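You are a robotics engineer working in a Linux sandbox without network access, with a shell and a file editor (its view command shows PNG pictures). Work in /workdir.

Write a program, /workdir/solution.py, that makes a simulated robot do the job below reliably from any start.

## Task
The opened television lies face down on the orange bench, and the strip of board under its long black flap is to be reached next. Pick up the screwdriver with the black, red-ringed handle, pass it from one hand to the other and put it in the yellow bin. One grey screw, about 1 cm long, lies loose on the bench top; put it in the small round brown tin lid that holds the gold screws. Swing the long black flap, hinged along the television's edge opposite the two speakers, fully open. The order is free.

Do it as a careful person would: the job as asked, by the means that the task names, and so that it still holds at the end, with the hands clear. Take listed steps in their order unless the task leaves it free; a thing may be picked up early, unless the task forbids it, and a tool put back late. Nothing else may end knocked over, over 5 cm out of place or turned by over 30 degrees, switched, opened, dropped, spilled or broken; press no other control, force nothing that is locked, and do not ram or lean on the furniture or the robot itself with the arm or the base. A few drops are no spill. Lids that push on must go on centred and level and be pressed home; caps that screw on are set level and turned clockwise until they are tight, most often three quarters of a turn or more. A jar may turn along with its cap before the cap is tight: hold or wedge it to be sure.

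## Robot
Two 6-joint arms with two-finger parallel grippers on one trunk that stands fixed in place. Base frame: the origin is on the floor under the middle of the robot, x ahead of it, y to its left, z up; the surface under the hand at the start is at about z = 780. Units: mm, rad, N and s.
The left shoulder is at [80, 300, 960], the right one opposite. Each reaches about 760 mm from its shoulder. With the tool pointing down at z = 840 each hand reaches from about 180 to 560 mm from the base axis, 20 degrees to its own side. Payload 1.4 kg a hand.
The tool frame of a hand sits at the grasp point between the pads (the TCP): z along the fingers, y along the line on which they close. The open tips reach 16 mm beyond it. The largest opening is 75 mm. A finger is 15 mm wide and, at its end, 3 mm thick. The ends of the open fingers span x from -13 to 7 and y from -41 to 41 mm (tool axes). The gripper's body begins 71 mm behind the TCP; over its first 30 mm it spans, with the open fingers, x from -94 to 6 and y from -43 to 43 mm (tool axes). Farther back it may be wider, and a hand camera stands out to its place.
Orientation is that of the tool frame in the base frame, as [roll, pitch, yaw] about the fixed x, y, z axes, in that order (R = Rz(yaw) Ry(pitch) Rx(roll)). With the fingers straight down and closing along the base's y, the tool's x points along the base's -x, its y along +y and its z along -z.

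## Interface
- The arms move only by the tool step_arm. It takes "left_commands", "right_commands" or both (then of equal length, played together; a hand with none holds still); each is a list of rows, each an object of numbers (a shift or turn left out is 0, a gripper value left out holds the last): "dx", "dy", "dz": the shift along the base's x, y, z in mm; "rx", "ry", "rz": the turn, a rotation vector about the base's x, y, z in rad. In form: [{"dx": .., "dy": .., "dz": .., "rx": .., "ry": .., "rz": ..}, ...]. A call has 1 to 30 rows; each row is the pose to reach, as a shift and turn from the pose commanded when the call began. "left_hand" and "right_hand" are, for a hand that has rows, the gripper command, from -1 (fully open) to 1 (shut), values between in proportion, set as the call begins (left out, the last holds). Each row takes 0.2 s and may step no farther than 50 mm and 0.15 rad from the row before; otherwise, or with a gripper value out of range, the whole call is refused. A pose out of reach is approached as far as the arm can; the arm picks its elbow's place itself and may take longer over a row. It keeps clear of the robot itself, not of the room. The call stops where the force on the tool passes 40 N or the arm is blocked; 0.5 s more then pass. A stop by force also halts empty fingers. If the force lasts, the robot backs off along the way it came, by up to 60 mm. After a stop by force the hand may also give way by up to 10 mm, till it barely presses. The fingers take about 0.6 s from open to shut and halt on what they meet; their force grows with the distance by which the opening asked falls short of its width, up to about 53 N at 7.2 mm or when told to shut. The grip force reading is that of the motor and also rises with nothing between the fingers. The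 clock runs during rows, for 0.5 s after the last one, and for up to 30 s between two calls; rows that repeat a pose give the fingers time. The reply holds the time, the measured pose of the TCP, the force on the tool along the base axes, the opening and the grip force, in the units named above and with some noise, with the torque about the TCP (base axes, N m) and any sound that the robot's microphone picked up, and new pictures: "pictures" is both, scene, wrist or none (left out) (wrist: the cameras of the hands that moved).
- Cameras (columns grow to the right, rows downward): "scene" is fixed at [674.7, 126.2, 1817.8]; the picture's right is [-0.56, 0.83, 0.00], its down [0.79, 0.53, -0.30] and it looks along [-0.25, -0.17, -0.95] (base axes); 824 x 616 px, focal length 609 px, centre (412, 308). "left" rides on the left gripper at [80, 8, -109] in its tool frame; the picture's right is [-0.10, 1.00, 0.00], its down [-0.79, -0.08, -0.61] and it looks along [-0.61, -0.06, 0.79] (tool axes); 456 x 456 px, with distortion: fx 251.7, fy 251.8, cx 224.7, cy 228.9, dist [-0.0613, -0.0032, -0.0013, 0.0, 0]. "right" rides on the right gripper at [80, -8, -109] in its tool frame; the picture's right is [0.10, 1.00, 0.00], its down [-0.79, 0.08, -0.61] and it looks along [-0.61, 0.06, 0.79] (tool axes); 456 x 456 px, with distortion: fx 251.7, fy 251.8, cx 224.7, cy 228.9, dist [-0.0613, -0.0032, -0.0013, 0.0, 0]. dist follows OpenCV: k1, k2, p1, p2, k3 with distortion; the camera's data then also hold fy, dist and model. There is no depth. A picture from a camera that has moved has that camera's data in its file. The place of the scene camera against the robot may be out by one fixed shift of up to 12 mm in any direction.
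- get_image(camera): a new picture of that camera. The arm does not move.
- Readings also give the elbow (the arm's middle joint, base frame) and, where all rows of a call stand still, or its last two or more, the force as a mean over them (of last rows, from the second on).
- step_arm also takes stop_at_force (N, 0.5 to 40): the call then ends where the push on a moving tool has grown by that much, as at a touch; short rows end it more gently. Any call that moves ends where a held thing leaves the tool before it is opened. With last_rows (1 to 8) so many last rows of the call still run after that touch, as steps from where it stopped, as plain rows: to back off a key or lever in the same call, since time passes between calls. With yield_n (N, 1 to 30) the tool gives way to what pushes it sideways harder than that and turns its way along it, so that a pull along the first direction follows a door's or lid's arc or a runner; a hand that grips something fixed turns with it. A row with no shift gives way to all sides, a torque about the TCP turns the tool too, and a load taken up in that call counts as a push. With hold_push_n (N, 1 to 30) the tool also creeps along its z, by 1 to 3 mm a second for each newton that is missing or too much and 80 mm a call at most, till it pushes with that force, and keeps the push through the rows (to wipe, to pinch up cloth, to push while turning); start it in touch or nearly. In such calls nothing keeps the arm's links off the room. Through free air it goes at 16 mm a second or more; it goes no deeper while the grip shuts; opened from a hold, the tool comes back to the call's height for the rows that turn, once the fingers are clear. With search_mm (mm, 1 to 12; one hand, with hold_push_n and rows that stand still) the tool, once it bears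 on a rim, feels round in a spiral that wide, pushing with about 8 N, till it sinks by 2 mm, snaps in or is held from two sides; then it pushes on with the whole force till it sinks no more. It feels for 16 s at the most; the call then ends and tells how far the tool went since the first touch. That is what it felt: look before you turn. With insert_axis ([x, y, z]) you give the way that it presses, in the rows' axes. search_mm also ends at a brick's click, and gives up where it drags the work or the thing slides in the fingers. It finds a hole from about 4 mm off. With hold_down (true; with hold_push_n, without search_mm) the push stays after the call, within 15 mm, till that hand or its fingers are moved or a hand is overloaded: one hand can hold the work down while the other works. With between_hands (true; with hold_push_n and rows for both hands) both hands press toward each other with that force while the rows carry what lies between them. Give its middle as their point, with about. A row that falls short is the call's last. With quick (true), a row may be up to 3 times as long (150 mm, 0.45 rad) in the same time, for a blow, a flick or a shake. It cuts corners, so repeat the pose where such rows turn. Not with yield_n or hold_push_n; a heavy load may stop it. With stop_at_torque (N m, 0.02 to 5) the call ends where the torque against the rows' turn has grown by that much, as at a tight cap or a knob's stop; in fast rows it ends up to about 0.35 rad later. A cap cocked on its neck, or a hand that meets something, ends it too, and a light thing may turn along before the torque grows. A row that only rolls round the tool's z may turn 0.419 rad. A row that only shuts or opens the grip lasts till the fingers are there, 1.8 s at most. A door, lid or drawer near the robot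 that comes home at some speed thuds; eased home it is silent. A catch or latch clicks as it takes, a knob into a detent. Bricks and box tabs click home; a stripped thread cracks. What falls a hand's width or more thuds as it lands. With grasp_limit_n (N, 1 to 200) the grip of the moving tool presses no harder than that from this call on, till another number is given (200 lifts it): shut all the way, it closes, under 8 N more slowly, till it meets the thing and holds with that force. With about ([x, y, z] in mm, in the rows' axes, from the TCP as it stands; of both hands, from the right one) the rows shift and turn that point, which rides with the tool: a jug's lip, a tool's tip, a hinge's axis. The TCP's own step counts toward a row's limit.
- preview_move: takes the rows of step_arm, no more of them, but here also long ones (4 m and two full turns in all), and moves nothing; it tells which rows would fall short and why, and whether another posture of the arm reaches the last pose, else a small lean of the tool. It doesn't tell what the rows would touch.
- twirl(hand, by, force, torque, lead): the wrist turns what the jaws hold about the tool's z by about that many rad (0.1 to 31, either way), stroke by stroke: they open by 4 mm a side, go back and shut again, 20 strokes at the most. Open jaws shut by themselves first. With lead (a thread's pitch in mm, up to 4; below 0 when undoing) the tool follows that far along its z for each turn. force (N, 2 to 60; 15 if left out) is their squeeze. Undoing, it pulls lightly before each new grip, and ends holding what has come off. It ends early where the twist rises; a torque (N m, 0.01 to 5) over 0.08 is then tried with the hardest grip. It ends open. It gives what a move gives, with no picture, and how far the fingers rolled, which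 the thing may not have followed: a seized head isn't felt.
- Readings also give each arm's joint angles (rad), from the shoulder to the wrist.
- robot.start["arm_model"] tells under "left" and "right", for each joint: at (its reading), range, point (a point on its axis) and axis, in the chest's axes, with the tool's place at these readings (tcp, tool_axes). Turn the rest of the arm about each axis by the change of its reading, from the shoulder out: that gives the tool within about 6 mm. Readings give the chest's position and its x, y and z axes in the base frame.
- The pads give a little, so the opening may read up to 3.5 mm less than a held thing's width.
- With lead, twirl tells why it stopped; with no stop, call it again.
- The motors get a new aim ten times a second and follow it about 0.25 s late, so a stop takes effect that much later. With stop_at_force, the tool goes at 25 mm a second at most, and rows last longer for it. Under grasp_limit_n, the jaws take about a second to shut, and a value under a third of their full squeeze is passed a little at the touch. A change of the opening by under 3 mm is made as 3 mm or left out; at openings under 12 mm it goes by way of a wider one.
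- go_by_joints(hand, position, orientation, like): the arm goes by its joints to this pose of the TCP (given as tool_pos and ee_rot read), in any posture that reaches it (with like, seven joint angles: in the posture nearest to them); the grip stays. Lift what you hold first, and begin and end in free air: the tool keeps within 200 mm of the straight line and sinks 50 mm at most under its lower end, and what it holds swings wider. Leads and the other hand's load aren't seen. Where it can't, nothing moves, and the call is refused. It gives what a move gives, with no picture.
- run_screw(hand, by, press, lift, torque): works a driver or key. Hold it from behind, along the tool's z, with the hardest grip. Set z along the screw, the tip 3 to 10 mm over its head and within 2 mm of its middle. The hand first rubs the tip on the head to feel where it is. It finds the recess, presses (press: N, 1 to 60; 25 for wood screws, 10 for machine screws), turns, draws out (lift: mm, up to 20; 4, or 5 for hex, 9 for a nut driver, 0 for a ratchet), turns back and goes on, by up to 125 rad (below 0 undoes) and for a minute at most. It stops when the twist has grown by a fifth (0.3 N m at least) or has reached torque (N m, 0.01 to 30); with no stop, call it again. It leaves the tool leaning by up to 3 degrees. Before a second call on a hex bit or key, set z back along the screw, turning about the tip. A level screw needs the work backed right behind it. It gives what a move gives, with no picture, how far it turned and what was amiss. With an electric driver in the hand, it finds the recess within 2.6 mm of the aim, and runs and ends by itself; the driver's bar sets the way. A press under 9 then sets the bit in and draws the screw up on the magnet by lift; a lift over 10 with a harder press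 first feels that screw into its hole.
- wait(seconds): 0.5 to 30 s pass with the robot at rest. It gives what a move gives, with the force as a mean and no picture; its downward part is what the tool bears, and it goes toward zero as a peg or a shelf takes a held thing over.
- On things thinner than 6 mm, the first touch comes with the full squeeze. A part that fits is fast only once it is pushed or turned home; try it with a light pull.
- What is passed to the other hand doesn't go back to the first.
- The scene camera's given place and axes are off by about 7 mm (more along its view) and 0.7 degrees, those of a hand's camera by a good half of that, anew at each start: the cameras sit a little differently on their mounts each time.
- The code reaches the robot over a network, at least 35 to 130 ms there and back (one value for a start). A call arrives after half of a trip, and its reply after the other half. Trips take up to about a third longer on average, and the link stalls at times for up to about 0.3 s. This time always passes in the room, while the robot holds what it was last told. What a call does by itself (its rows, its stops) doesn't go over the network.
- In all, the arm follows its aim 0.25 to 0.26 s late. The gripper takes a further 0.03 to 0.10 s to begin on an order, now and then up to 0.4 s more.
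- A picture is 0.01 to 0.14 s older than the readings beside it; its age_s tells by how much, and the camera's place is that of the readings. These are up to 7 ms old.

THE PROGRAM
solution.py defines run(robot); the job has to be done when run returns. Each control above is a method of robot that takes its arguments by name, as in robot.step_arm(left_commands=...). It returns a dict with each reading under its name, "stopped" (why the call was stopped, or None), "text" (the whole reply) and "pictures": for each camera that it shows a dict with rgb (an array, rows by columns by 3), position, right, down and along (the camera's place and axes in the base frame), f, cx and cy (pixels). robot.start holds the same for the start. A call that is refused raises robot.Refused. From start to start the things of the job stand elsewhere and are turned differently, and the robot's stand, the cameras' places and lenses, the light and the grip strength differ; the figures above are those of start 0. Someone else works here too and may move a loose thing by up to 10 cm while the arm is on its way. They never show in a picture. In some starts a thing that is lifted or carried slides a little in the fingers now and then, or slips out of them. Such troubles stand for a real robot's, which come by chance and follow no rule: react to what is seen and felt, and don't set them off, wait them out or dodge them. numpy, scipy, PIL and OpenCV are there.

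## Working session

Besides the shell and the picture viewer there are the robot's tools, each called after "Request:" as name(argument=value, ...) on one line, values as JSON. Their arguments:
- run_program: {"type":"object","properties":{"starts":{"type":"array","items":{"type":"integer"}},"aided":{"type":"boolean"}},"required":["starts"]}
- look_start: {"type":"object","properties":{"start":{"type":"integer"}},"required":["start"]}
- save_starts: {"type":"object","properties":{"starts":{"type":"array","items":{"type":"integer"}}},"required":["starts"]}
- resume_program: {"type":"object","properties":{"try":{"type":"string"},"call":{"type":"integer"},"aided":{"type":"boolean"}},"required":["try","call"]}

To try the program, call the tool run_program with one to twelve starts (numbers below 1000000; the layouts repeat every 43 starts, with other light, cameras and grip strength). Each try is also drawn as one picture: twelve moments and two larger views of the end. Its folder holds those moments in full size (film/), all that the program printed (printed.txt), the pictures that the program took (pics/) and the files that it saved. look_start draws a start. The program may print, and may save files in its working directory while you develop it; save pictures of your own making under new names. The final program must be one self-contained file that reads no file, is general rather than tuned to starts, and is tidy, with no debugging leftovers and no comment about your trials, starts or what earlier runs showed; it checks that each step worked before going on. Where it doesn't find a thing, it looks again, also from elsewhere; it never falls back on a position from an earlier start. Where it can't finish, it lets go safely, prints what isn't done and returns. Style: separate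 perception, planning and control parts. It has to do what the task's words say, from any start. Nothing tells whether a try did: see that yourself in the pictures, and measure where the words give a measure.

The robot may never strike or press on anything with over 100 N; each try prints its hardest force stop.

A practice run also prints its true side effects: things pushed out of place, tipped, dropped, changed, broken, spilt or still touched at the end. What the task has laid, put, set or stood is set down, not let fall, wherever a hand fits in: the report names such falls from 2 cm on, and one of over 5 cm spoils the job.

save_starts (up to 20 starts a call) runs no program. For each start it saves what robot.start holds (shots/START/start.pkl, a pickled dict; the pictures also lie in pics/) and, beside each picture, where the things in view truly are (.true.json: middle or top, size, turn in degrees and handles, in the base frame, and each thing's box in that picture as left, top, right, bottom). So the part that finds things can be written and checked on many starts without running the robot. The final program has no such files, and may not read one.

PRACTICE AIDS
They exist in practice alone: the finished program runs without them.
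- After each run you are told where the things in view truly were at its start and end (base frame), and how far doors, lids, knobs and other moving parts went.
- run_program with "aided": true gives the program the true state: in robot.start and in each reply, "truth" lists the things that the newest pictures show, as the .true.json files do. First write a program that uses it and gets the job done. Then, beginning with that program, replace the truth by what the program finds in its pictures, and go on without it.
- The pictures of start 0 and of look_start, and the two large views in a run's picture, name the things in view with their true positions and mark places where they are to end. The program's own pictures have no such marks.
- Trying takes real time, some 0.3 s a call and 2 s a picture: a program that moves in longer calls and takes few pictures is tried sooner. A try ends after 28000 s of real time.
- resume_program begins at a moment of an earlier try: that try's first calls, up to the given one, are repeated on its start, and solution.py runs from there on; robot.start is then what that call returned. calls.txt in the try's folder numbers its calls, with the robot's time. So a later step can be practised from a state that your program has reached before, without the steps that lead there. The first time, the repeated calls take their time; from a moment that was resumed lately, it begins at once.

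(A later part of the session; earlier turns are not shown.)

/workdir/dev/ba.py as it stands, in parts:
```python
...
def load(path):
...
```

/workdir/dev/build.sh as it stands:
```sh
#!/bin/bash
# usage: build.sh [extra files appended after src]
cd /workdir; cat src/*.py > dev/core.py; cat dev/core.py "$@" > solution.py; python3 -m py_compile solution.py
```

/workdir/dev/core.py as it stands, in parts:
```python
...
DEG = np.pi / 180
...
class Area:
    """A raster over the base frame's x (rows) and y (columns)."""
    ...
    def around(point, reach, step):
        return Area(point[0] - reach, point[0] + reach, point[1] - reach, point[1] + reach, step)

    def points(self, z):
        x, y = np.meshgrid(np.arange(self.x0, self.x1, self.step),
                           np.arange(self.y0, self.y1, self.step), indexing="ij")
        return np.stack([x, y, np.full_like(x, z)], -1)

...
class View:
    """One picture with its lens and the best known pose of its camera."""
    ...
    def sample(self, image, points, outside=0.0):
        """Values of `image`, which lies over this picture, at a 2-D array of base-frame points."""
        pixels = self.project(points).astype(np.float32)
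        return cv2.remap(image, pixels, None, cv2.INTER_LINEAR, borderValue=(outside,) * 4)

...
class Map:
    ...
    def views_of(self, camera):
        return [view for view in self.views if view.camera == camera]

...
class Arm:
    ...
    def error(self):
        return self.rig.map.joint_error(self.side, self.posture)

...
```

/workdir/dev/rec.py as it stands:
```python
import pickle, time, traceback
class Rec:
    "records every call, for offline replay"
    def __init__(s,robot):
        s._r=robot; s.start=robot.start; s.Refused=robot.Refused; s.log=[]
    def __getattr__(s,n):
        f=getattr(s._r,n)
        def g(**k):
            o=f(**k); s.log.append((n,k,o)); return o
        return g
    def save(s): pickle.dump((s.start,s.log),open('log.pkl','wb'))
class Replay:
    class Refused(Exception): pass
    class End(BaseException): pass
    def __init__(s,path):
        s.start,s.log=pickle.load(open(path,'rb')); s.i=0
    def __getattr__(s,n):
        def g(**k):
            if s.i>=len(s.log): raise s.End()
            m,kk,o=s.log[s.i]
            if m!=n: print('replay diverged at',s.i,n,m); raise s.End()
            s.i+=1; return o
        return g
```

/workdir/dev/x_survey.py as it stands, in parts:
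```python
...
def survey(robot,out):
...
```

Request:
run_program(starts=[3,7,8,9,15,16,25], aided=true)

```text
start 3: the program ran to its end; ended at 58 s after 34 calls; force stops 0; side effects: none; picture: runs/008_start3/film.png
truly, at the start (base frame, mm): black cross-head screwdriver middle [437.0, 36.0, 807.0], turned -150.0 degrees; salvage bin middle [448.0, -426.0, 817.0], turned 112.0 degrees; spare screw middle [432.0, -267.0, 784.0], turned -75.0 degrees; tin lid middle [572.0, -217.0, 784.0], turned 88.0 degrees; source board cover middle [638.0, 261.0, 808.0], turned to -0.0 degrees (shut 0.0, open 130.0); speaker lead plug middle [396.0, 285.0, 808.0], turned 170.0 degrees; key lead middle [388.0, 296.0, 802.0]; key lead plug middle [434.0, 289.0, 808.0], turned 169.0 degrees; left speaker lead middle [364.0, 312.0, 806.0]; backlight lead plug middle [455.0, 291.0, 808.0], turned 170.0 degrees; tape over the leads middle [445.0, 320.0, 800.0], its own corners [[410.0, 304.0, 799.0], [484.0, 320.0, 799.0], [481.0, 336.0, 799.0], [406.0, 320.0, 799.0]], 100% lying open; board screw middle [387.0, 238.0, 804.0], turned -85.0 degrees; right speaker lead middle [377.0, 232.0, 803.0]; tape on the bracket middle [350.0, 242.0, 801.0], its own corners [[338.0, 281.0, 801.0], [345.0, 201.0, 801.0], [363.0, 203.0, 801.0], [355.0, 283.0, 801.0]], 100% lying open; left speaker middle [327.0, 354.0, 813.0], turned -85.0 degrees; television bezel middle [483.0, 252.0, 789.0], turned -85.0 degrees
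truly, at the end (base frame, mm): black cross-head screwdriver middle [437.0, 36.0, 807.0], turned -150.0 degrees; salvage bin middle [452.0, -354.0, 817.0], turned 111.0 degrees; tin lid middle [572.0, -217.0, 784.0], turned 88.0 degrees; source board cover middle [638.0, 261.0, 808.0], turned to -0.0 degrees (shut 0.0, open 130.0); ribbon strand middle [567.0, 233.0, 802.0]; ribbon strand middle [566.0, 229.0, 802.0]; ribbon strand middle [564.0, 225.0, 802.0]; ribbon strand middle [563.0, 221.0, 802.0]; ribbon strand middle [562.0, 217.0, 802.0]; tape on the ribbon middle [570.0, 214.0, 801.0], its own corners [[591.0, 247.0, 799.0], [538.0, 193.0, 799.0], [549.0, 181.0, 799.0], [601.0, 236.0, 800.0]], 100% lying open; board screw middle [506.0, 255.0, 805.0], turned -85.0 degrees; ribbon plug middle [614.0, 201.0, 803.0], turned -85.0 degrees; opened television middle [490.0, 253.0, 801.0], turned -85.0 degrees; teal printed cloth middle [756.0, 234.0, 785.0], its own corners [[432.0, 483.0, 781.0], [562.0, -151.0, 781.0], [1032.0, 115.0, 782.0], [927.0, 486.0, 781.0]], 94% lying open; television bezel middle [483.0, 252.0, 789.0], turned -85.0 degrees; tape over the leads middle [445.0, 320.0, 800.0], its own corners [[410.0, 304.0, 799.0], [484.0, 320.0, 799.0], [481.0, 336.0, 799.0], [406.0, 320.0, 799.0]], 100% lying open
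truly, parts that move: source board cover turns from 0 (shut) to 130 (open) degrees: -0 at the start, -0 to -0 on the way, -0 at the end

start 7: the program ran to its end; ended at 59 s after 34 calls; force stops 0; side effects: none; picture: runs/008_start7/film.png
truly, at the start (base frame, mm): black cross-head screwdriver middle [437.0, 36.0, 807.0], turned -150.0 degrees; salvage bin middle [484.0, -406.0, 817.0], turned 47.0 degrees; spare screw middle [425.0, -215.0, 784.0], turned 38.0 degrees; tin lid middle [504.0, -230.0, 784.0], turned 176.0 degrees; source board cover middle [638.0, 261.0, 808.0], turned to -0.0 degrees (shut 0.0, open 130.0); speaker lead plug middle [396.0, 285.0, 808.0], turned 170.0 degrees; key lead middle [388.0, 296.0, 802.0]; key lead plug middle [434.0, 289.0, 808.0], turned 169.0 degrees; left speaker lead middle [364.0, 312.0, 806.0]; backlight lead plug middle [455.0, 291.0, 808.0], turned 170.0 degrees; tape over the leads middle [445.0, 320.0, 800.0], its own corners [[410.0, 304.0, 799.0], [484.0, 320.0, 799.0], [481.0, 336.0, 799.0], [406.0, 320.0, 799.0]], 100% lying open; board screw middle [387.0, 238.0, 804.0], turned -85.0 degrees; right speaker lead middle [377.0, 232.0, 803.0]; tape on the bracket middle [350.0, 242.0, 801.0], its own corners [[338.0, 281.0, 801.0], [345.0, 201.0, 801.0], [363.0, 203.0, 801.0], [355.0, 283.0, 801.0]], 100% lying open; left speaker middle [327.0, 354.0, 813.0], turned -85.0 degrees; television bezel middle [483.0, 252.0, 789.0], turned -85.0 degrees
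truly, at the end (base frame, mm): black cross-head screwdriver middle [437.0, 36.0, 807.0], turned -150.0 degrees; salvage bin middle [484.0, -406.0, 817.0], turned 47.0 degrees; spare screw middle [425.0, -215.0, 784.0], turned 38.0 degrees; tin lid middle [504.0, -230.0, 784.0], turned 176.0 degrees; source board cover middle [638.0, 261.0, 808.0], turned to -0.0 degrees (shut 0.0, open 130.0); ribbon strand middle [567.0, 233.0, 802.0]; ribbon strand middle [566.0, 229.0, 802.0]; ribbon strand middle [564.0, 225.0, 802.0]; ribbon strand middle [563.0, 221.0, 802.0]; ribbon strand middle [562.0, 217.0, 802.0]; tape on the ribbon middle [570.0, 214.0, 801.0], its own corners [[591.0, 247.0, 799.0], [538.0, 193.0, 799.0], [549.0, 181.0, 799.0], [601.0, 236.0, 800.0]], 100% lying open; board screw middle [506.0, 255.0, 805.0], turned -85.0 degrees; ribbon plug middle [614.0, 201.0, 803.0], turned -85.0 degrees; opened television middle [490.0, 253.0, 801.0], turned -85.0 degrees; teal printed cloth middle [756.0, 234.0, 785.0], its own corners [[432.0, 483.0, 781.0], [562.0, -151.0, 781.0], [1032.0, 115.0, 782.0], [927.0, 486.0, 781.0]], 94% lying open; television bezel middle [483.0, 252.0, 789.0], turned -85.0 degrees
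truly, parts that move: source board cover turns from 0 (shut) to 130 (open) degrees: -0 at the start, -0 to -0 on the way, -0 at the end

start 8: the program ran to its end; ended at 61 s after 34 calls; force stops 0; side effects: none; picture: runs/008_start8/film.png
truly, at the start (base frame, mm): black cross-head screwdriver middle [437.0, -14.0, 807.0], turned -150.0 degrees; salvage bin middle [448.0, -408.0, 817.0], turned 21.0 degrees; spare screw middle [396.0, -166.0, 784.0], turned -113.0 degrees; tin lid middle [433.0, -243.0, 784.0], turned 77.0 degrees; source board cover middle [638.0, 211.0, 808.0], turned to -0.0 degrees (shut 0.0, open 130.0); left speaker lead middle [364.0, 262.0, 806.0]; left speaker middle [327.0, 304.0, 813.0], turned -85.0 degrees; key lead middle [388.0, 246.0, 802.0]; speaker lead plug middle [396.0, 235.0, 808.0], turned 170.0 degrees; tape over the leads middle [445.0, 270.0, 800.0], its own corners [[410.0, 254.0, 799.0], [484.0, 270.0, 799.0], [481.0, 286.0, 799.0], [406.0, 270.0, 799.0]], 100% lying open; key lead plug middle [434.0, 239.0, 808.0], turned 169.0 degrees; backlight lead middle [409.0, 367.0, 801.0]; spare screw middle [424.0, -251.0, 786.0], turned 151.0 degrees; spare screw middle [439.0, -255.0, 786.0], turned 172.0 degrees; backlight lead plug middle [455.0, 241.0, 808.0], turned 170.0 degrees; spare screw middle [432.0, -232.0, 786.0], turned -149.0 degrees
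truly, at the end (base frame, mm): black cross-head screwdriver middle [437.0, -14.0, 807.0], turned -150.0 degrees; salvage bin middle [448.0, -408.0, 817.0], turned 21.0 degrees; tin lid middle [433.0, -243.0, 784.0], turned 77.0 degrees; source board cover middle [638.0, 211.0, 808.0], turned to -0.0 degrees (shut 0.0, open 130.0); board screw middle [506.0, 205.0, 805.0], turned -85.0 degrees; ribbon strand middle [567.0, 183.0, 802.0]; tape over the leads middle [445.0, 270.0, 800.0], its own corners [[410.0, 254.0, 799.0], [484.0, 270.0, 799.0], [481.0, 286.0, 799.0], [406.0, 270.0, 799.0]], 100% lying open; backlight lead plug middle [455.0, 241.0, 808.0], turned 170.0 degrees; ribbon strand middle [566.0, 179.0, 802.0]; ribbon strand middle [564.0, 175.0, 802.0]; ribbon strand middle [563.0, 171.0, 802.0]; opened television middle [490.0, 203.0, 801.0], turned -85.0 degrees; ribbon strand middle [562.0, 167.0, 802.0]; tape on the ribbon middle [570.0, 164.0, 801.0], its own corners [[591.0, 197.0, 799.0], [538.0, 143.0, 799.0], [549.0, 131.0, 799.0], [601.0, 186.0, 800.0]], 100% lying open; key lead plug middle [434.0, 239.0, 808.0], turned 169.0 degrees; backlight lead middle [409.0, 367.0, 801.0]
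truly, parts that move: source board cover turns from 0 (shut) to 130 (open) degrees: -0 at the start, -0 to -0 on the way, -0 at the end

start 9: the program ran to its end; ended at 58 s after 34 calls; force stops 0; side effects: none; picture: runs/008_start9/film.png
truly, at the start (base frame, mm): black cross-head screwdriver middle [487.0, 86.0, 807.0], turned -150.0 degrees; salvage bin middle [454.0, -296.0, 817.0], turned 0.0 degrees; tin lid middle [582.0, -147.0, 784.0], turned -90.0 degrees; source board cover middle [688.0, 311.0, 808.0], turned to -0.0 degrees (shut 0.0, open 130.0); tape on the bracket middle [400.0, 292.0, 801.0], its own corners [[388.0, 331.0, 801.0], [395.0, 251.0, 801.0], [413.0, 253.0, 801.0], [405.0, 333.0, 801.0]], 100% lying open; right speaker lead middle [427.0, 282.0, 803.0]; board screw middle [437.0, 288.0, 804.0], turned -85.0 degrees; key and sensor board middle [369.0, 286.0, 795.0], turned -85.0 degrees; speaker lead plug middle [446.0, 335.0, 808.0], turned 170.0 degrees; left speaker lead middle [414.0, 362.0, 806.0]; key lead middle [438.0, 346.0, 802.0]; key lead plug middle [484.0, 339.0, 808.0], turned 169.0 degrees; left speaker middle [377.0, 404.0, 813.0], turned -85.0 degrees; board screw middle [445.0, 203.0, 804.0], turned -85.0 degrees; main board middle [511.0, 253.0, 812.0], turned 170.0 degrees; backlight lead plug middle [505.0, 341.0, 808.0], turned 170.0 degrees
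truly, at the end (base frame, mm): black cross-head screwdriver middle [487.0, 86.0, 807.0], turned -150.0 degrees; salvage bin middle [454.0, -296.0, 817.0], turned 0.0 degrees; tin lid middle [582.0, -147.0, 784.0], turned -90.0 degrees; source board cover middle [688.0, 311.0, 808.0], turned to -0.0 degrees (shut 0.0, open 130.0); board screw middle [556.0, 305.0, 805.0], turned -85.0 degrees; ribbon strand middle [617.0, 283.0, 802.0]; ribbon strand middle [616.0, 279.0, 802.0]; ribbon strand middle [614.0, 275.0, 802.0]; ribbon strand middle [613.0, 271.0, 802.0]; ribbon strand middle [612.0, 267.0, 802.0]; tape on the ribbon middle [620.0, 264.0, 801.0], its own corners [[641.0, 297.0, 799.0], [588.0, 243.0, 799.0], [599.0, 231.0, 799.0], [651.0, 286.0, 800.0]], 100% lying open; opened television middle [540.0, 303.0, 801.0], turned -85.0 degrees; backlight lead plug middle [505.0, 341.0, 808.0], turned 170.0 degrees; television bezel middle [533.0, 302.0, 789.0], turned -85.0 degrees; ribbon plug middle [664.0, 251.0, 803.0], turned -85.0 degrees; tape over the leads middle [495.0, 370.0, 800.0], its own corners [[460.0, 354.0, 799.0], [534.0, 370.0, 799.0], [531.0, 386.0, 799.0], [456.0, 370.0, 799.0]], 100% lying open
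truly, parts that move: source board cover turns from 0 (shut) to 130 (open) degrees: -0 at the start, -0 to -0 on the way, -0 at the end

start 15: the program ran to its end; ended at 60 s after 34 calls; force stops 0; side effects: none; picture: runs/008_start15/film.png
truly, at the start (base frame, mm): black cross-head screwdriver middle [437.0, -14.0, 807.0], turned -150.0 degrees; salvage bin middle [454.0, -444.0, 817.0], turned -100.0 degrees; spare screw middle [442.0, -317.0, 784.0], turned -9.0 degrees; tin lid middle [575.0, -244.0, 784.0], turned 0.0 degrees; source board cover middle [638.0, 211.0, 808.0], turned to -0.0 degrees (shut 0.0, open 130.0); left speaker lead middle [364.0, 262.0, 806.0]; key lead middle [388.0, 246.0, 802.0]; tape over the leads middle [445.0, 270.0, 800.0], its own corners [[410.0, 254.0, 799.0], [484.0, 270.0, 799.0], [481.0, 286.0, 799.0], [406.0, 270.0, 799.0]], 100% lying open; speaker lead plug middle [396.0, 235.0, 808.0], turned 170.0 degrees; left speaker middle [327.0, 304.0, 813.0], turned -85.0 degrees; backlight lead middle [409.0, 367.0, 801.0]; key lead plug middle [434.0, 239.0, 808.0], turned 169.0 degrees; backlight lead plug middle [455.0, 241.0, 808.0], turned 170.0 degrees; tape on the backlight lead middle [420.0, 400.0, 799.0], its own corners [[388.0, 381.0, 799.0], [456.0, 403.0, 799.0], [451.0, 419.0, 799.0], [383.0, 397.0, 799.0]], 100% lying open; board screw middle [387.0, 188.0, 804.0], turned -85.0 degrees; right speaker lead middle [377.0, 182.0, 803.0]
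truly, at the end (base frame, mm): black cross-head screwdriver middle [437.0, -14.0, 807.0], turned -150.0 degrees; salvage bin middle [454.0, -444.0, 817.0], turned -100.0 degrees; tin lid middle [575.0, -244.0, 784.0], turned 0.0 degrees; source board cover middle [638.0, 211.0, 808.0], turned to -0.0 degrees (shut 0.0, open 130.0); ribbon strand middle [567.0, 183.0, 802.0]; ribbon strand middle [566.0, 179.0, 802.0]; ribbon strand middle [564.0, 175.0, 802.0]; board screw middle [506.0, 205.0, 805.0], turned -85.0 degrees; ribbon strand middle [563.0, 171.0, 802.0]; ribbon strand middle [562.0, 167.0, 802.0]; tape on the ribbon middle [570.0, 164.0, 801.0], its own corners [[591.0, 197.0, 799.0], [538.0, 143.0, 799.0], [549.0, 131.0, 799.0], [601.0, 186.0, 800.0]], 100% lying open; tape over the leads middle [445.0, 270.0, 800.0], its own corners [[410.0, 254.0, 799.0], [484.0, 270.0, 799.0], [481.0, 286.0, 799.0], [406.0, 270.0, 799.0]], 100% lying open; opened television middle [490.0, 203.0, 801.0], turned -85.0 degrees; ribbon plug middle [614.0, 151.0, 803.0], turned -85.0 degrees; television bezel middle [483.0, 202.0, 789.0], turned -85.0 degrees; teal printed cloth middle [756.0, 184.0, 785.0], its own corners [[432.0, 433.0, 781.0], [562.0, -201.0, 781.0], [1032.0, 65.0, 782.0], [927.0, 436.0, 781.0]], 94% lying open
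truly, parts that move: source board cover turns from 0 (shut) to 130 (open) degrees: -0 at the start, -0 to -0 on the way, -0 at the end

start 16: the program ran to its end; ended at 62 s after 34 calls; force stops 0; side effects: none; picture: runs/008_start16/film.png
truly, at the start (base frame, mm): black cross-head screwdriver middle [437.0, 86.0, 807.0], turned -150.0 degrees; salvage bin middle [518.0, -364.0, 817.0], turned -169.0 degrees; tin lid middle [558.0, -208.0, 784.0], turned -172.0 degrees; source board cover middle [638.0, 311.0, 808.0], turned to -0.0 degrees (shut 0.0, open 130.0); board screw middle [387.0, 288.0, 804.0], turned -85.0 degrees; speaker lead plug middle [396.0, 335.0, 808.0], turned 170.0 degrees; right speaker lead middle [377.0, 282.0, 803.0]; key lead plug middle [434.0, 339.0, 808.0], turned 169.0 degrees; tape on the bracket middle [350.0, 292.0, 801.0], its own corners [[338.0, 331.0, 801.0], [345.0, 251.0, 801.0], [363.0, 253.0, 801.0], [355.0, 333.0, 801.0]], 100% lying open; key lead middle [388.0, 346.0, 802.0]; left speaker lead middle [364.0, 362.0, 806.0]; backlight lead plug middle [455.0, 341.0, 808.0], turned 170.0 degrees; main board middle [461.0, 253.0, 812.0], turned 170.0 degrees; key and sensor board middle [319.0, 286.0, 795.0], turned -85.0 degrees; tape over the leads middle [445.0, 370.0, 800.0], its own corners [[410.0, 354.0, 799.0], [484.0, 370.0, 799.0], [481.0, 386.0, 799.0], [406.0, 370.0, 799.0]], 100% lying open; board screw middle [395.0, 203.0, 804.0], turned -85.0 degrees
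truly, at the end (base frame, mm): black cross-head screwdriver middle [437.0, 86.0, 807.0], turned -150.0 degrees; salvage bin middle [518.0, -364.0, 817.0], turned -169.0 degrees; tin lid middle [558.0, -208.0, 784.0], turned -172.0 degrees; source board cover middle [638.0, 311.0, 808.0], turned to -0.0 degrees (shut 0.0, open 130.0); ribbon strand middle [567.0, 283.0, 802.0]; ribbon strand middle [566.0, 279.0, 802.0]; ribbon strand middle [564.0, 275.0, 802.0]; ribbon strand middle [563.0, 271.0, 802.0]; ribbon strand middle [562.0, 267.0, 802.0]; tape on the ribbon middle [570.0, 264.0, 801.0], its own corners [[591.0, 297.0, 799.0], [538.0, 243.0, 799.0], [549.0, 231.0, 799.0], [601.0, 286.0, 800.0]], 100% lying open; board screw middle [506.0, 305.0, 805.0], turned -85.0 degrees; ribbon plug middle [614.0, 251.0, 803.0], turned -85.0 degrees; opened television middle [490.0, 303.0, 801.0], turned -85.0 degrees; backlight lead plug middle [455.0, 341.0, 808.0], turned 170.0 degrees; television bezel middle [483.0, 302.0, 789.0], turned -85.0 degrees; tape over the leads middle [445.0, 370.0, 800.0], its own corners [[410.0, 354.0, 799.0], [484.0, 370.0, 799.0], [481.0, 386.0, 799.0], [406.0, 370.0, 799.0]], 100% lying open
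truly, parts that move: source board cover turns from 0 (shut) to 130 (open) degrees: -0 at the start, -0 to -0 on the way, -0 at the end

start 25: the program ran to its end; ended at 59 s after 34 calls; force stops 0; side effects: none; picture: runs/008_start25/film.png
truly, at the start (base frame, mm): black cross-head screwdriver middle [387.0, 86.0, 807.0], turned -150.0 degrees; salvage bin middle [410.0, -233.0, 817.0], turned 5.0 degrees; tin lid middle [524.0, -200.0, 784.0], turned 173.0 degrees; source board cover middle [588.0, 311.0, 808.0], turned to -0.0 degrees (shut 0.0, open 130.0); key lead plug middle [384.0, 339.0, 808.0], turned 169.0 degrees; backlight lead plug middle [405.0, 341.0, 808.0], turned 170.0 degrees; main board middle [411.0, 253.0, 812.0], turned 170.0 degrees; speaker lead plug middle [346.0, 335.0, 808.0], turned 170.0 degrees; board screw middle [337.0, 288.0, 804.0], turned -85.0 degrees; board screw middle [456.0, 305.0, 805.0], turned -85.0 degrees; opened television middle [440.0, 303.0, 801.0], turned -85.0 degrees; television bezel middle [433.0, 302.0, 789.0], turned -85.0 degrees; right speaker lead middle [327.0, 282.0, 803.0]; tape over the leads middle [395.0, 370.0, 800.0], its own corners [[360.0, 354.0, 799.0], [434.0, 370.0, 799.0], [431.0, 386.0, 799.0], [356.0, 370.0, 799.0]], 100% lying open; key lead middle [338.0, 346.0, 802.0]; tape on the bracket middle [300.0, 292.0, 801.0], its own corners [[288.0, 331.0, 801.0], [295.0, 251.0, 801.0], [313.0, 253.0, 801.0], [305.0, 333.0, 801.0]], 100% lying open
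truly, at the end (base frame, mm): black cross-head screwdriver middle [387.0, 86.0, 807.0], turned -150.0 degrees; salvage bin middle [410.0, -233.0, 817.0], turned 5.0 degrees; tin lid middle [524.0, -200.0, 784.0], turned 173.0 degrees; source board cover middle [588.0, 311.0, 808.0], turned to -0.0 degrees (shut 0.0, open 130.0); ribbon strand middle [517.0, 283.0, 802.0]; ribbon plug middle [564.0, 251.0, 803.0], turned -85.0 degrees; ribbon strand middle [516.0, 279.0, 802.0]; ribbon strand middle [514.0, 275.0, 802.0]; ribbon strand middle [513.0, 271.0, 802.0]; tape on the ribbon middle [520.0, 264.0, 801.0], its own corners [[541.0, 297.0, 799.0], [488.0, 243.0, 799.0], [499.0, 231.0, 799.0], [551.0, 286.0, 800.0]], 100% lying open; ribbon strand middle [512.0, 267.0, 802.0]; teal printed cloth middle [706.0, 284.0, 785.0], its own corners [[382.0, 533.0, 781.0], [512.0, -101.0, 781.0], [982.0, 165.0, 782.0], [877.0, 536.0, 781.0]], 94% lying open; board screw middle [456.0, 305.0, 805.0], turned -85.0 degrees; opened television middle [440.0, 303.0, 801.0], turned -85.0 degrees; television bezel middle [433.0, 302.0, 789.0], turned -85.0 degrees; board screw middle [466.0, 202.0, 805.0], turned -85.0 degrees
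truly, parts that move: source board cover turns from 0 (shut) to 130 (open) degrees: -0 at the start, -0 to -0 on the way, -0 at the end
```

```bash
cd /workdir
cat > dev/cache.py <<'E'
import sys,glob,pickle,os; sys.path.insert(0,'/workdir/dev')
from core import *
from rec import Replay
exec(open('/workdir/dev/x_survey.py').read())
for d in sorted(glob.glob('/workdir/runs/00[78]_*')):
    r=Replay(d+'/log.pkl'); rig=survey(r,[])
    T={}
    for n,k,o in [(0,0,r.start)]+r.log:
        for t in o.get('truth',[]):
            nm=t['name']
            if nm=='spare screw' and t['tilt']>10: nm='gold'
            T.setdefault(nm,t)
    if 'start1' in d[-6:]: T={'spare screw':{'centre':[426,-234,784]},'tin lid':{'centre':[621,-243,784]},'salvage bin':{'centre':[514,-390,817],'yaw':-22},'black cross-head screwdriver':{'centre':[487,-14,807]}}
    pickle.dump((rig.map,T),open(f'/workdir/dev/map{d.split("start")[1]}.pkl','wb'))
    print(d,T.get('spare screw',{}).get('centre'),len(rig.map.landmarks),rig.map.on_bench.sum(),[int((v.features.landmarks>=0).sum()) for v in rig.map.views])
E
python3 dev/cache.py; python3 - <<'E'
import sys,pickle; sys.path.insert(0,'dev')
from core import *
from PIL import Image
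rows=[]
for s in [1,3,7,8,9,15,16,25]:
    M,T=pickle.load(open(f'dev/map{s}.pkl','rb'))
    if 'spare screw' not in T: continue
    A=Area.around(T['spare screw']['centre'],24,.25); P=A.points(780)
    rows.append(np.hstack([v.sample(v.rgb*(v.free[...,None]),P) for v in M.views[:9]]))
Image.fromarray(np.vstack(rows)).save('v/m.png')
E
```

```text
/workdir/runs/007_start1 [426, -234, 784] 1380 424 [297, 273, 180, 322, 271, 343, 336, 364, 275, 121, 219, 289, 290, 158, 62]
/workdir/runs/008_start15 [442.0, -317.0, 784.0] 1613 268 [378, 188, 173, 400, 361, 412, 456, 333, 232, 169, 379, 390, 288, 180, 145]
/workdir/runs/008_start16 [539.0, -104.0, 784.0] 1819 610 [298, 229, 339, 458, 475, 392, 374, 319, 44, 226, 299, 433, 393, 206, 121]
/workdir/runs/008_start25 [420.0, -12.0, 784.0] 1595 254 [314, 119, 243, 214, 340, 319, 373, 237, 29, 327, 289, 431, 439, 280, 194]
/workdir/runs/008_start3 [432.0, -267.0, 784.0] 1321 242 [258, 59, 162, 300, 275, 325, 287, 276, 51, 183, 273, 366, 327, 177, 120]
/workdir/runs/008_start7 [425.0, -215.0, 784.0] 1771 394 [453, 256, 239, 449, 357, 391, 414, 349, 67, 177, 368, 448, 403, 229, 162]
/workdir/runs/008_start8 [396.0, -166.0, 784.0] 1861 329 [292, 200, 220, 407, 403, 426, 446, 364, 227, 229, 353, 353, 374, 201, 186]
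/workdir/runs/008_start9 [487.0, -163.0, 784.0] 898 104 [321, 51, 51, 53, 89, 111, 12, 0, 0, 208, 156, 213, 348, 213, 145]
```

View /workdir/v/m.png

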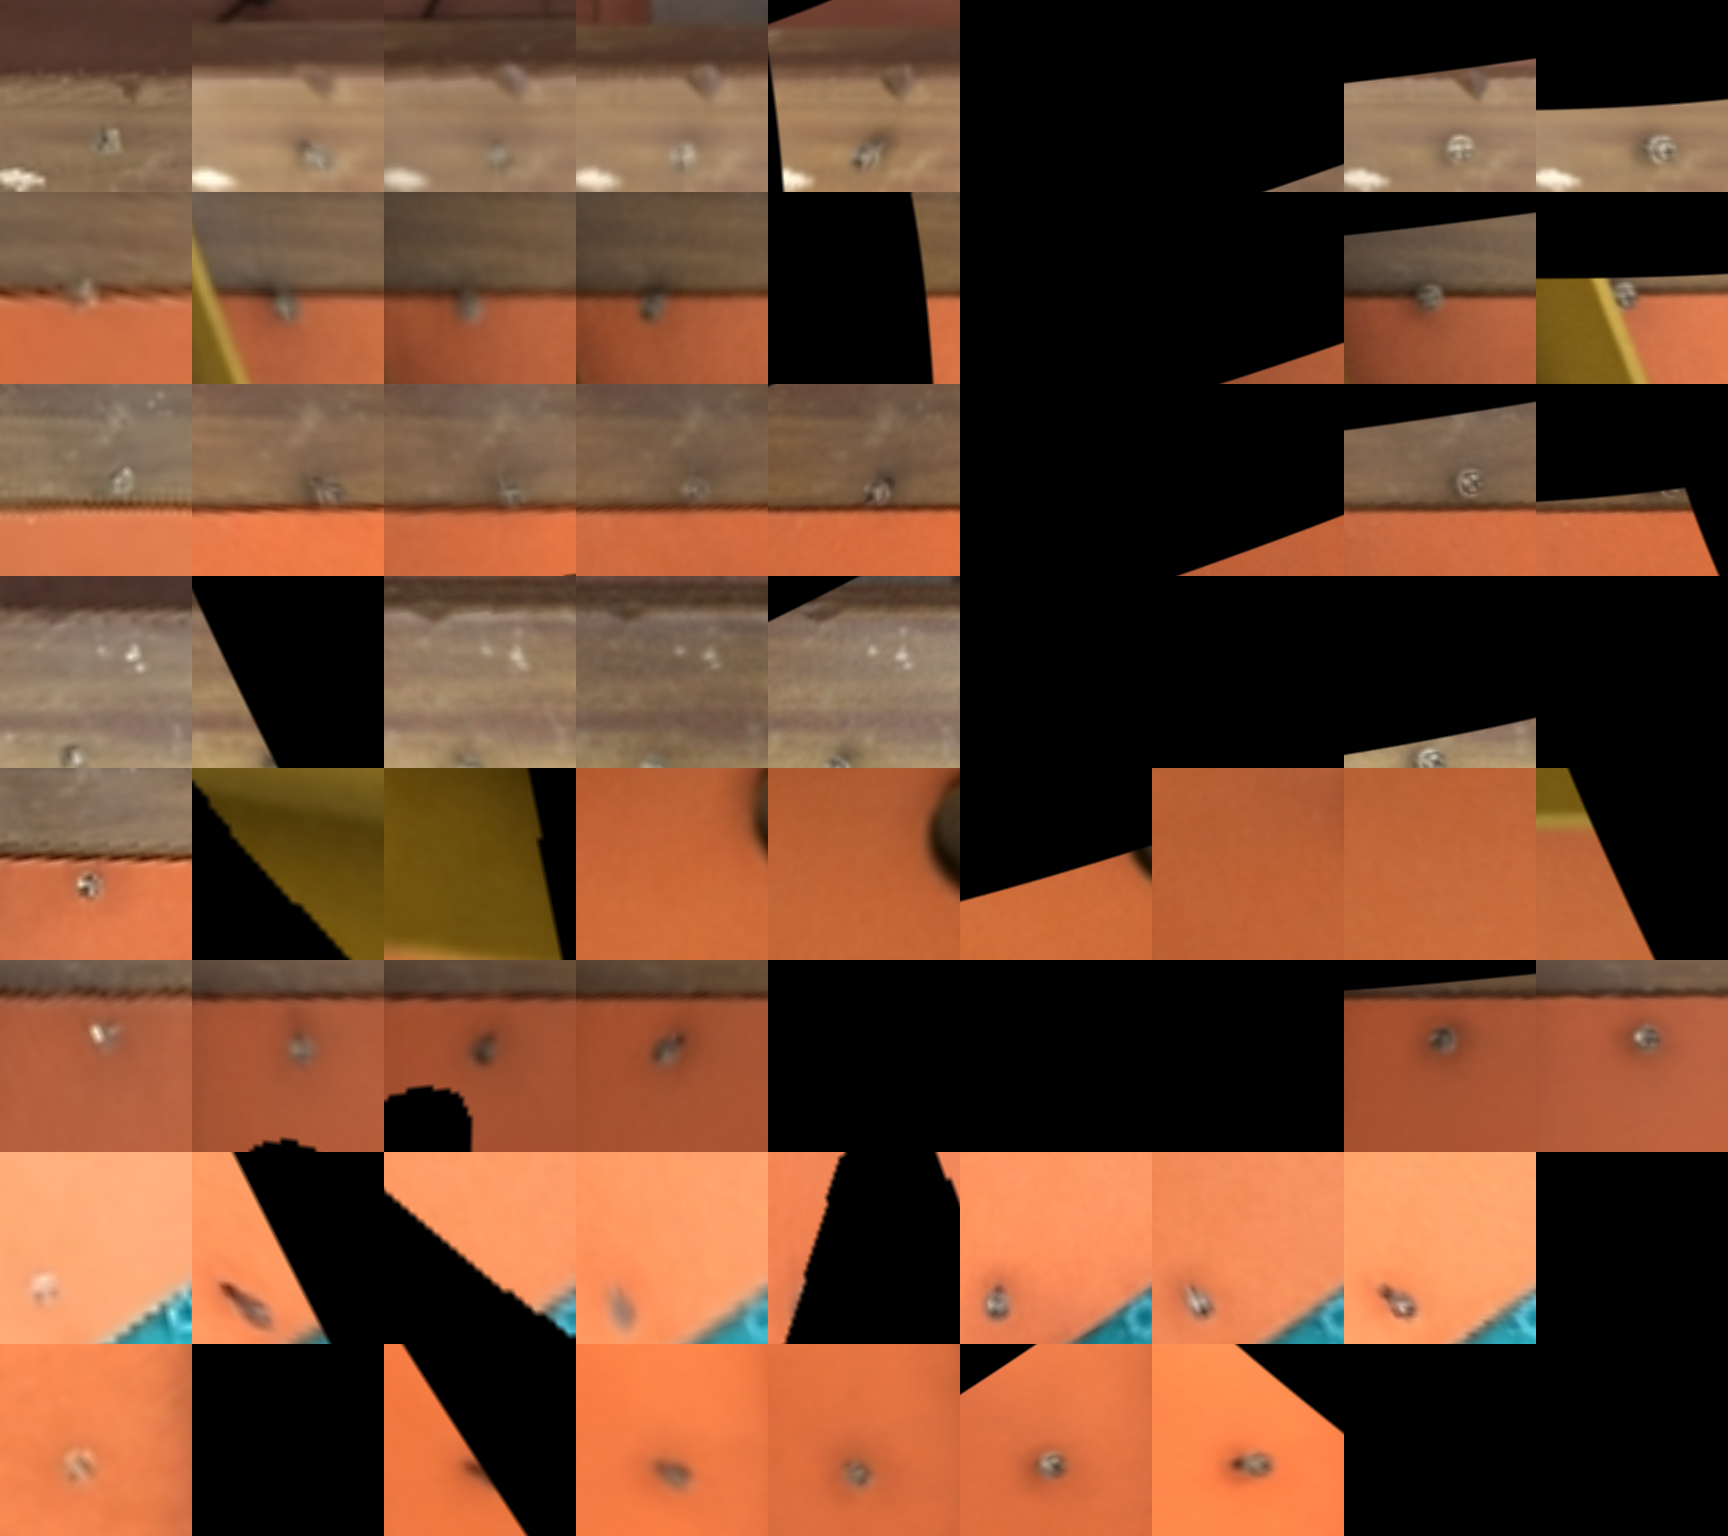

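```bash
cd /workdir; python3 - <<'E'
import sys,pickle; sys.path.insert(0,'dev')
from core import *
from PIL import Image
np.set_printoptions(precision=2,suppress=True,linewidth=170)
for s in [1,3,7,8,9,15,16,25]:
    M,T=pickle.load(open(f'dev/map{s}.pkl','rb'))
    sc=M.views[0]
    print(s,'scene',sc.error[:3],sc.error[3:]/DEG,'R',np.mean([v.error for v in M.views_of('right')],0)/DEG,'L',np.mean([v.error for v in M.views_of('left')],0)/DEG)
    if s==9:
        print([len(v.features.places) for v in M.views])
        A=Area(300,750,-560,100,1.2); P=A.points(780)
        from rec import Replay
        r=Replay('runs/008_start9/log.pkl'); V=[View(c,p) for n,k,o in r.log if n=='get_image' for c,p in o['pictures'].items()]
        Image.fromarray(np.vstack([np.hstack([v.sample(v.rgb,P) for v in V[i:i+3]]) for i in (0,3)])).save('v/m.png')
E
```

```text
1 scene [ 3.4  12.7   7.21] [-0.12  0.02 -0.08] R [-0.29  0.11 -0.75 -2.65 -2.75 -4.66] L [ 0.44  0.06 -0.65 -1.04  2.63 -0.46]
3 scene [-0.75  0.49 -9.94] [0.14 0.71 0.33] R [ 0.79 -0.34  1.02 -0.28  1.81 -1.12] L [-1.98 -0.15 -1.2   3.5  -3.65  1.34]
7 scene [ -0.26 -15.55 -10.17] [ 0.08 -0.02  1.06] R [ 0.01  0.26  0.15 -0.98 -2.07  1.19] L [-0.46  0.69 -0.33  2.87  1.55 -0.63]
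8 scene [  6.72 -14.89   3.74] [-0.34 -0.5  -0.26] R [-0.39 -0.08 -0.41 -3.28  1.85 -2.12] L [-0.27  0.14 -0.02 -4.6  -0.66 -1.15]
9 scene [ 12.28   8.83 -27.17] [-0.2  -0.89 -0.22] R [  0.01   2.19   0.73   7.67 -10.57  -2.07] L [ 0.29  0.6   0.03  0.05 -1.43  1.38]
[2432, 521, 541, 452, 598, 742, 335, 166, 149, 1796, 1211, 987, 1343, 1091, 1442]
15 scene [-5.07 -1.79  3.69] [ 0.4  -0.12  0.73] R [1.46 0.25 0.21 1.31 2.92 6.  ] L [-0.01  0.16 -1.47  3.61  0.81 -3.24]
16 scene [-3.33 -1.34 -7.03] [-0.91  0.33 -2.17] R [-2.    0.    0.68 -3.07 -0.68 -0.69] L [ 1.47  0.43 -1.76 -1.92 -0.91 -2.82]
25 scene [0.14 4.52 1.18] [-0.06 -0.87 -1.1 ] R [-1.27 -0.08 -0.57  0.93 -0.62  1.53] L [ 0.58 -0.86  0.3  -2.42  0.25  0.49]
```

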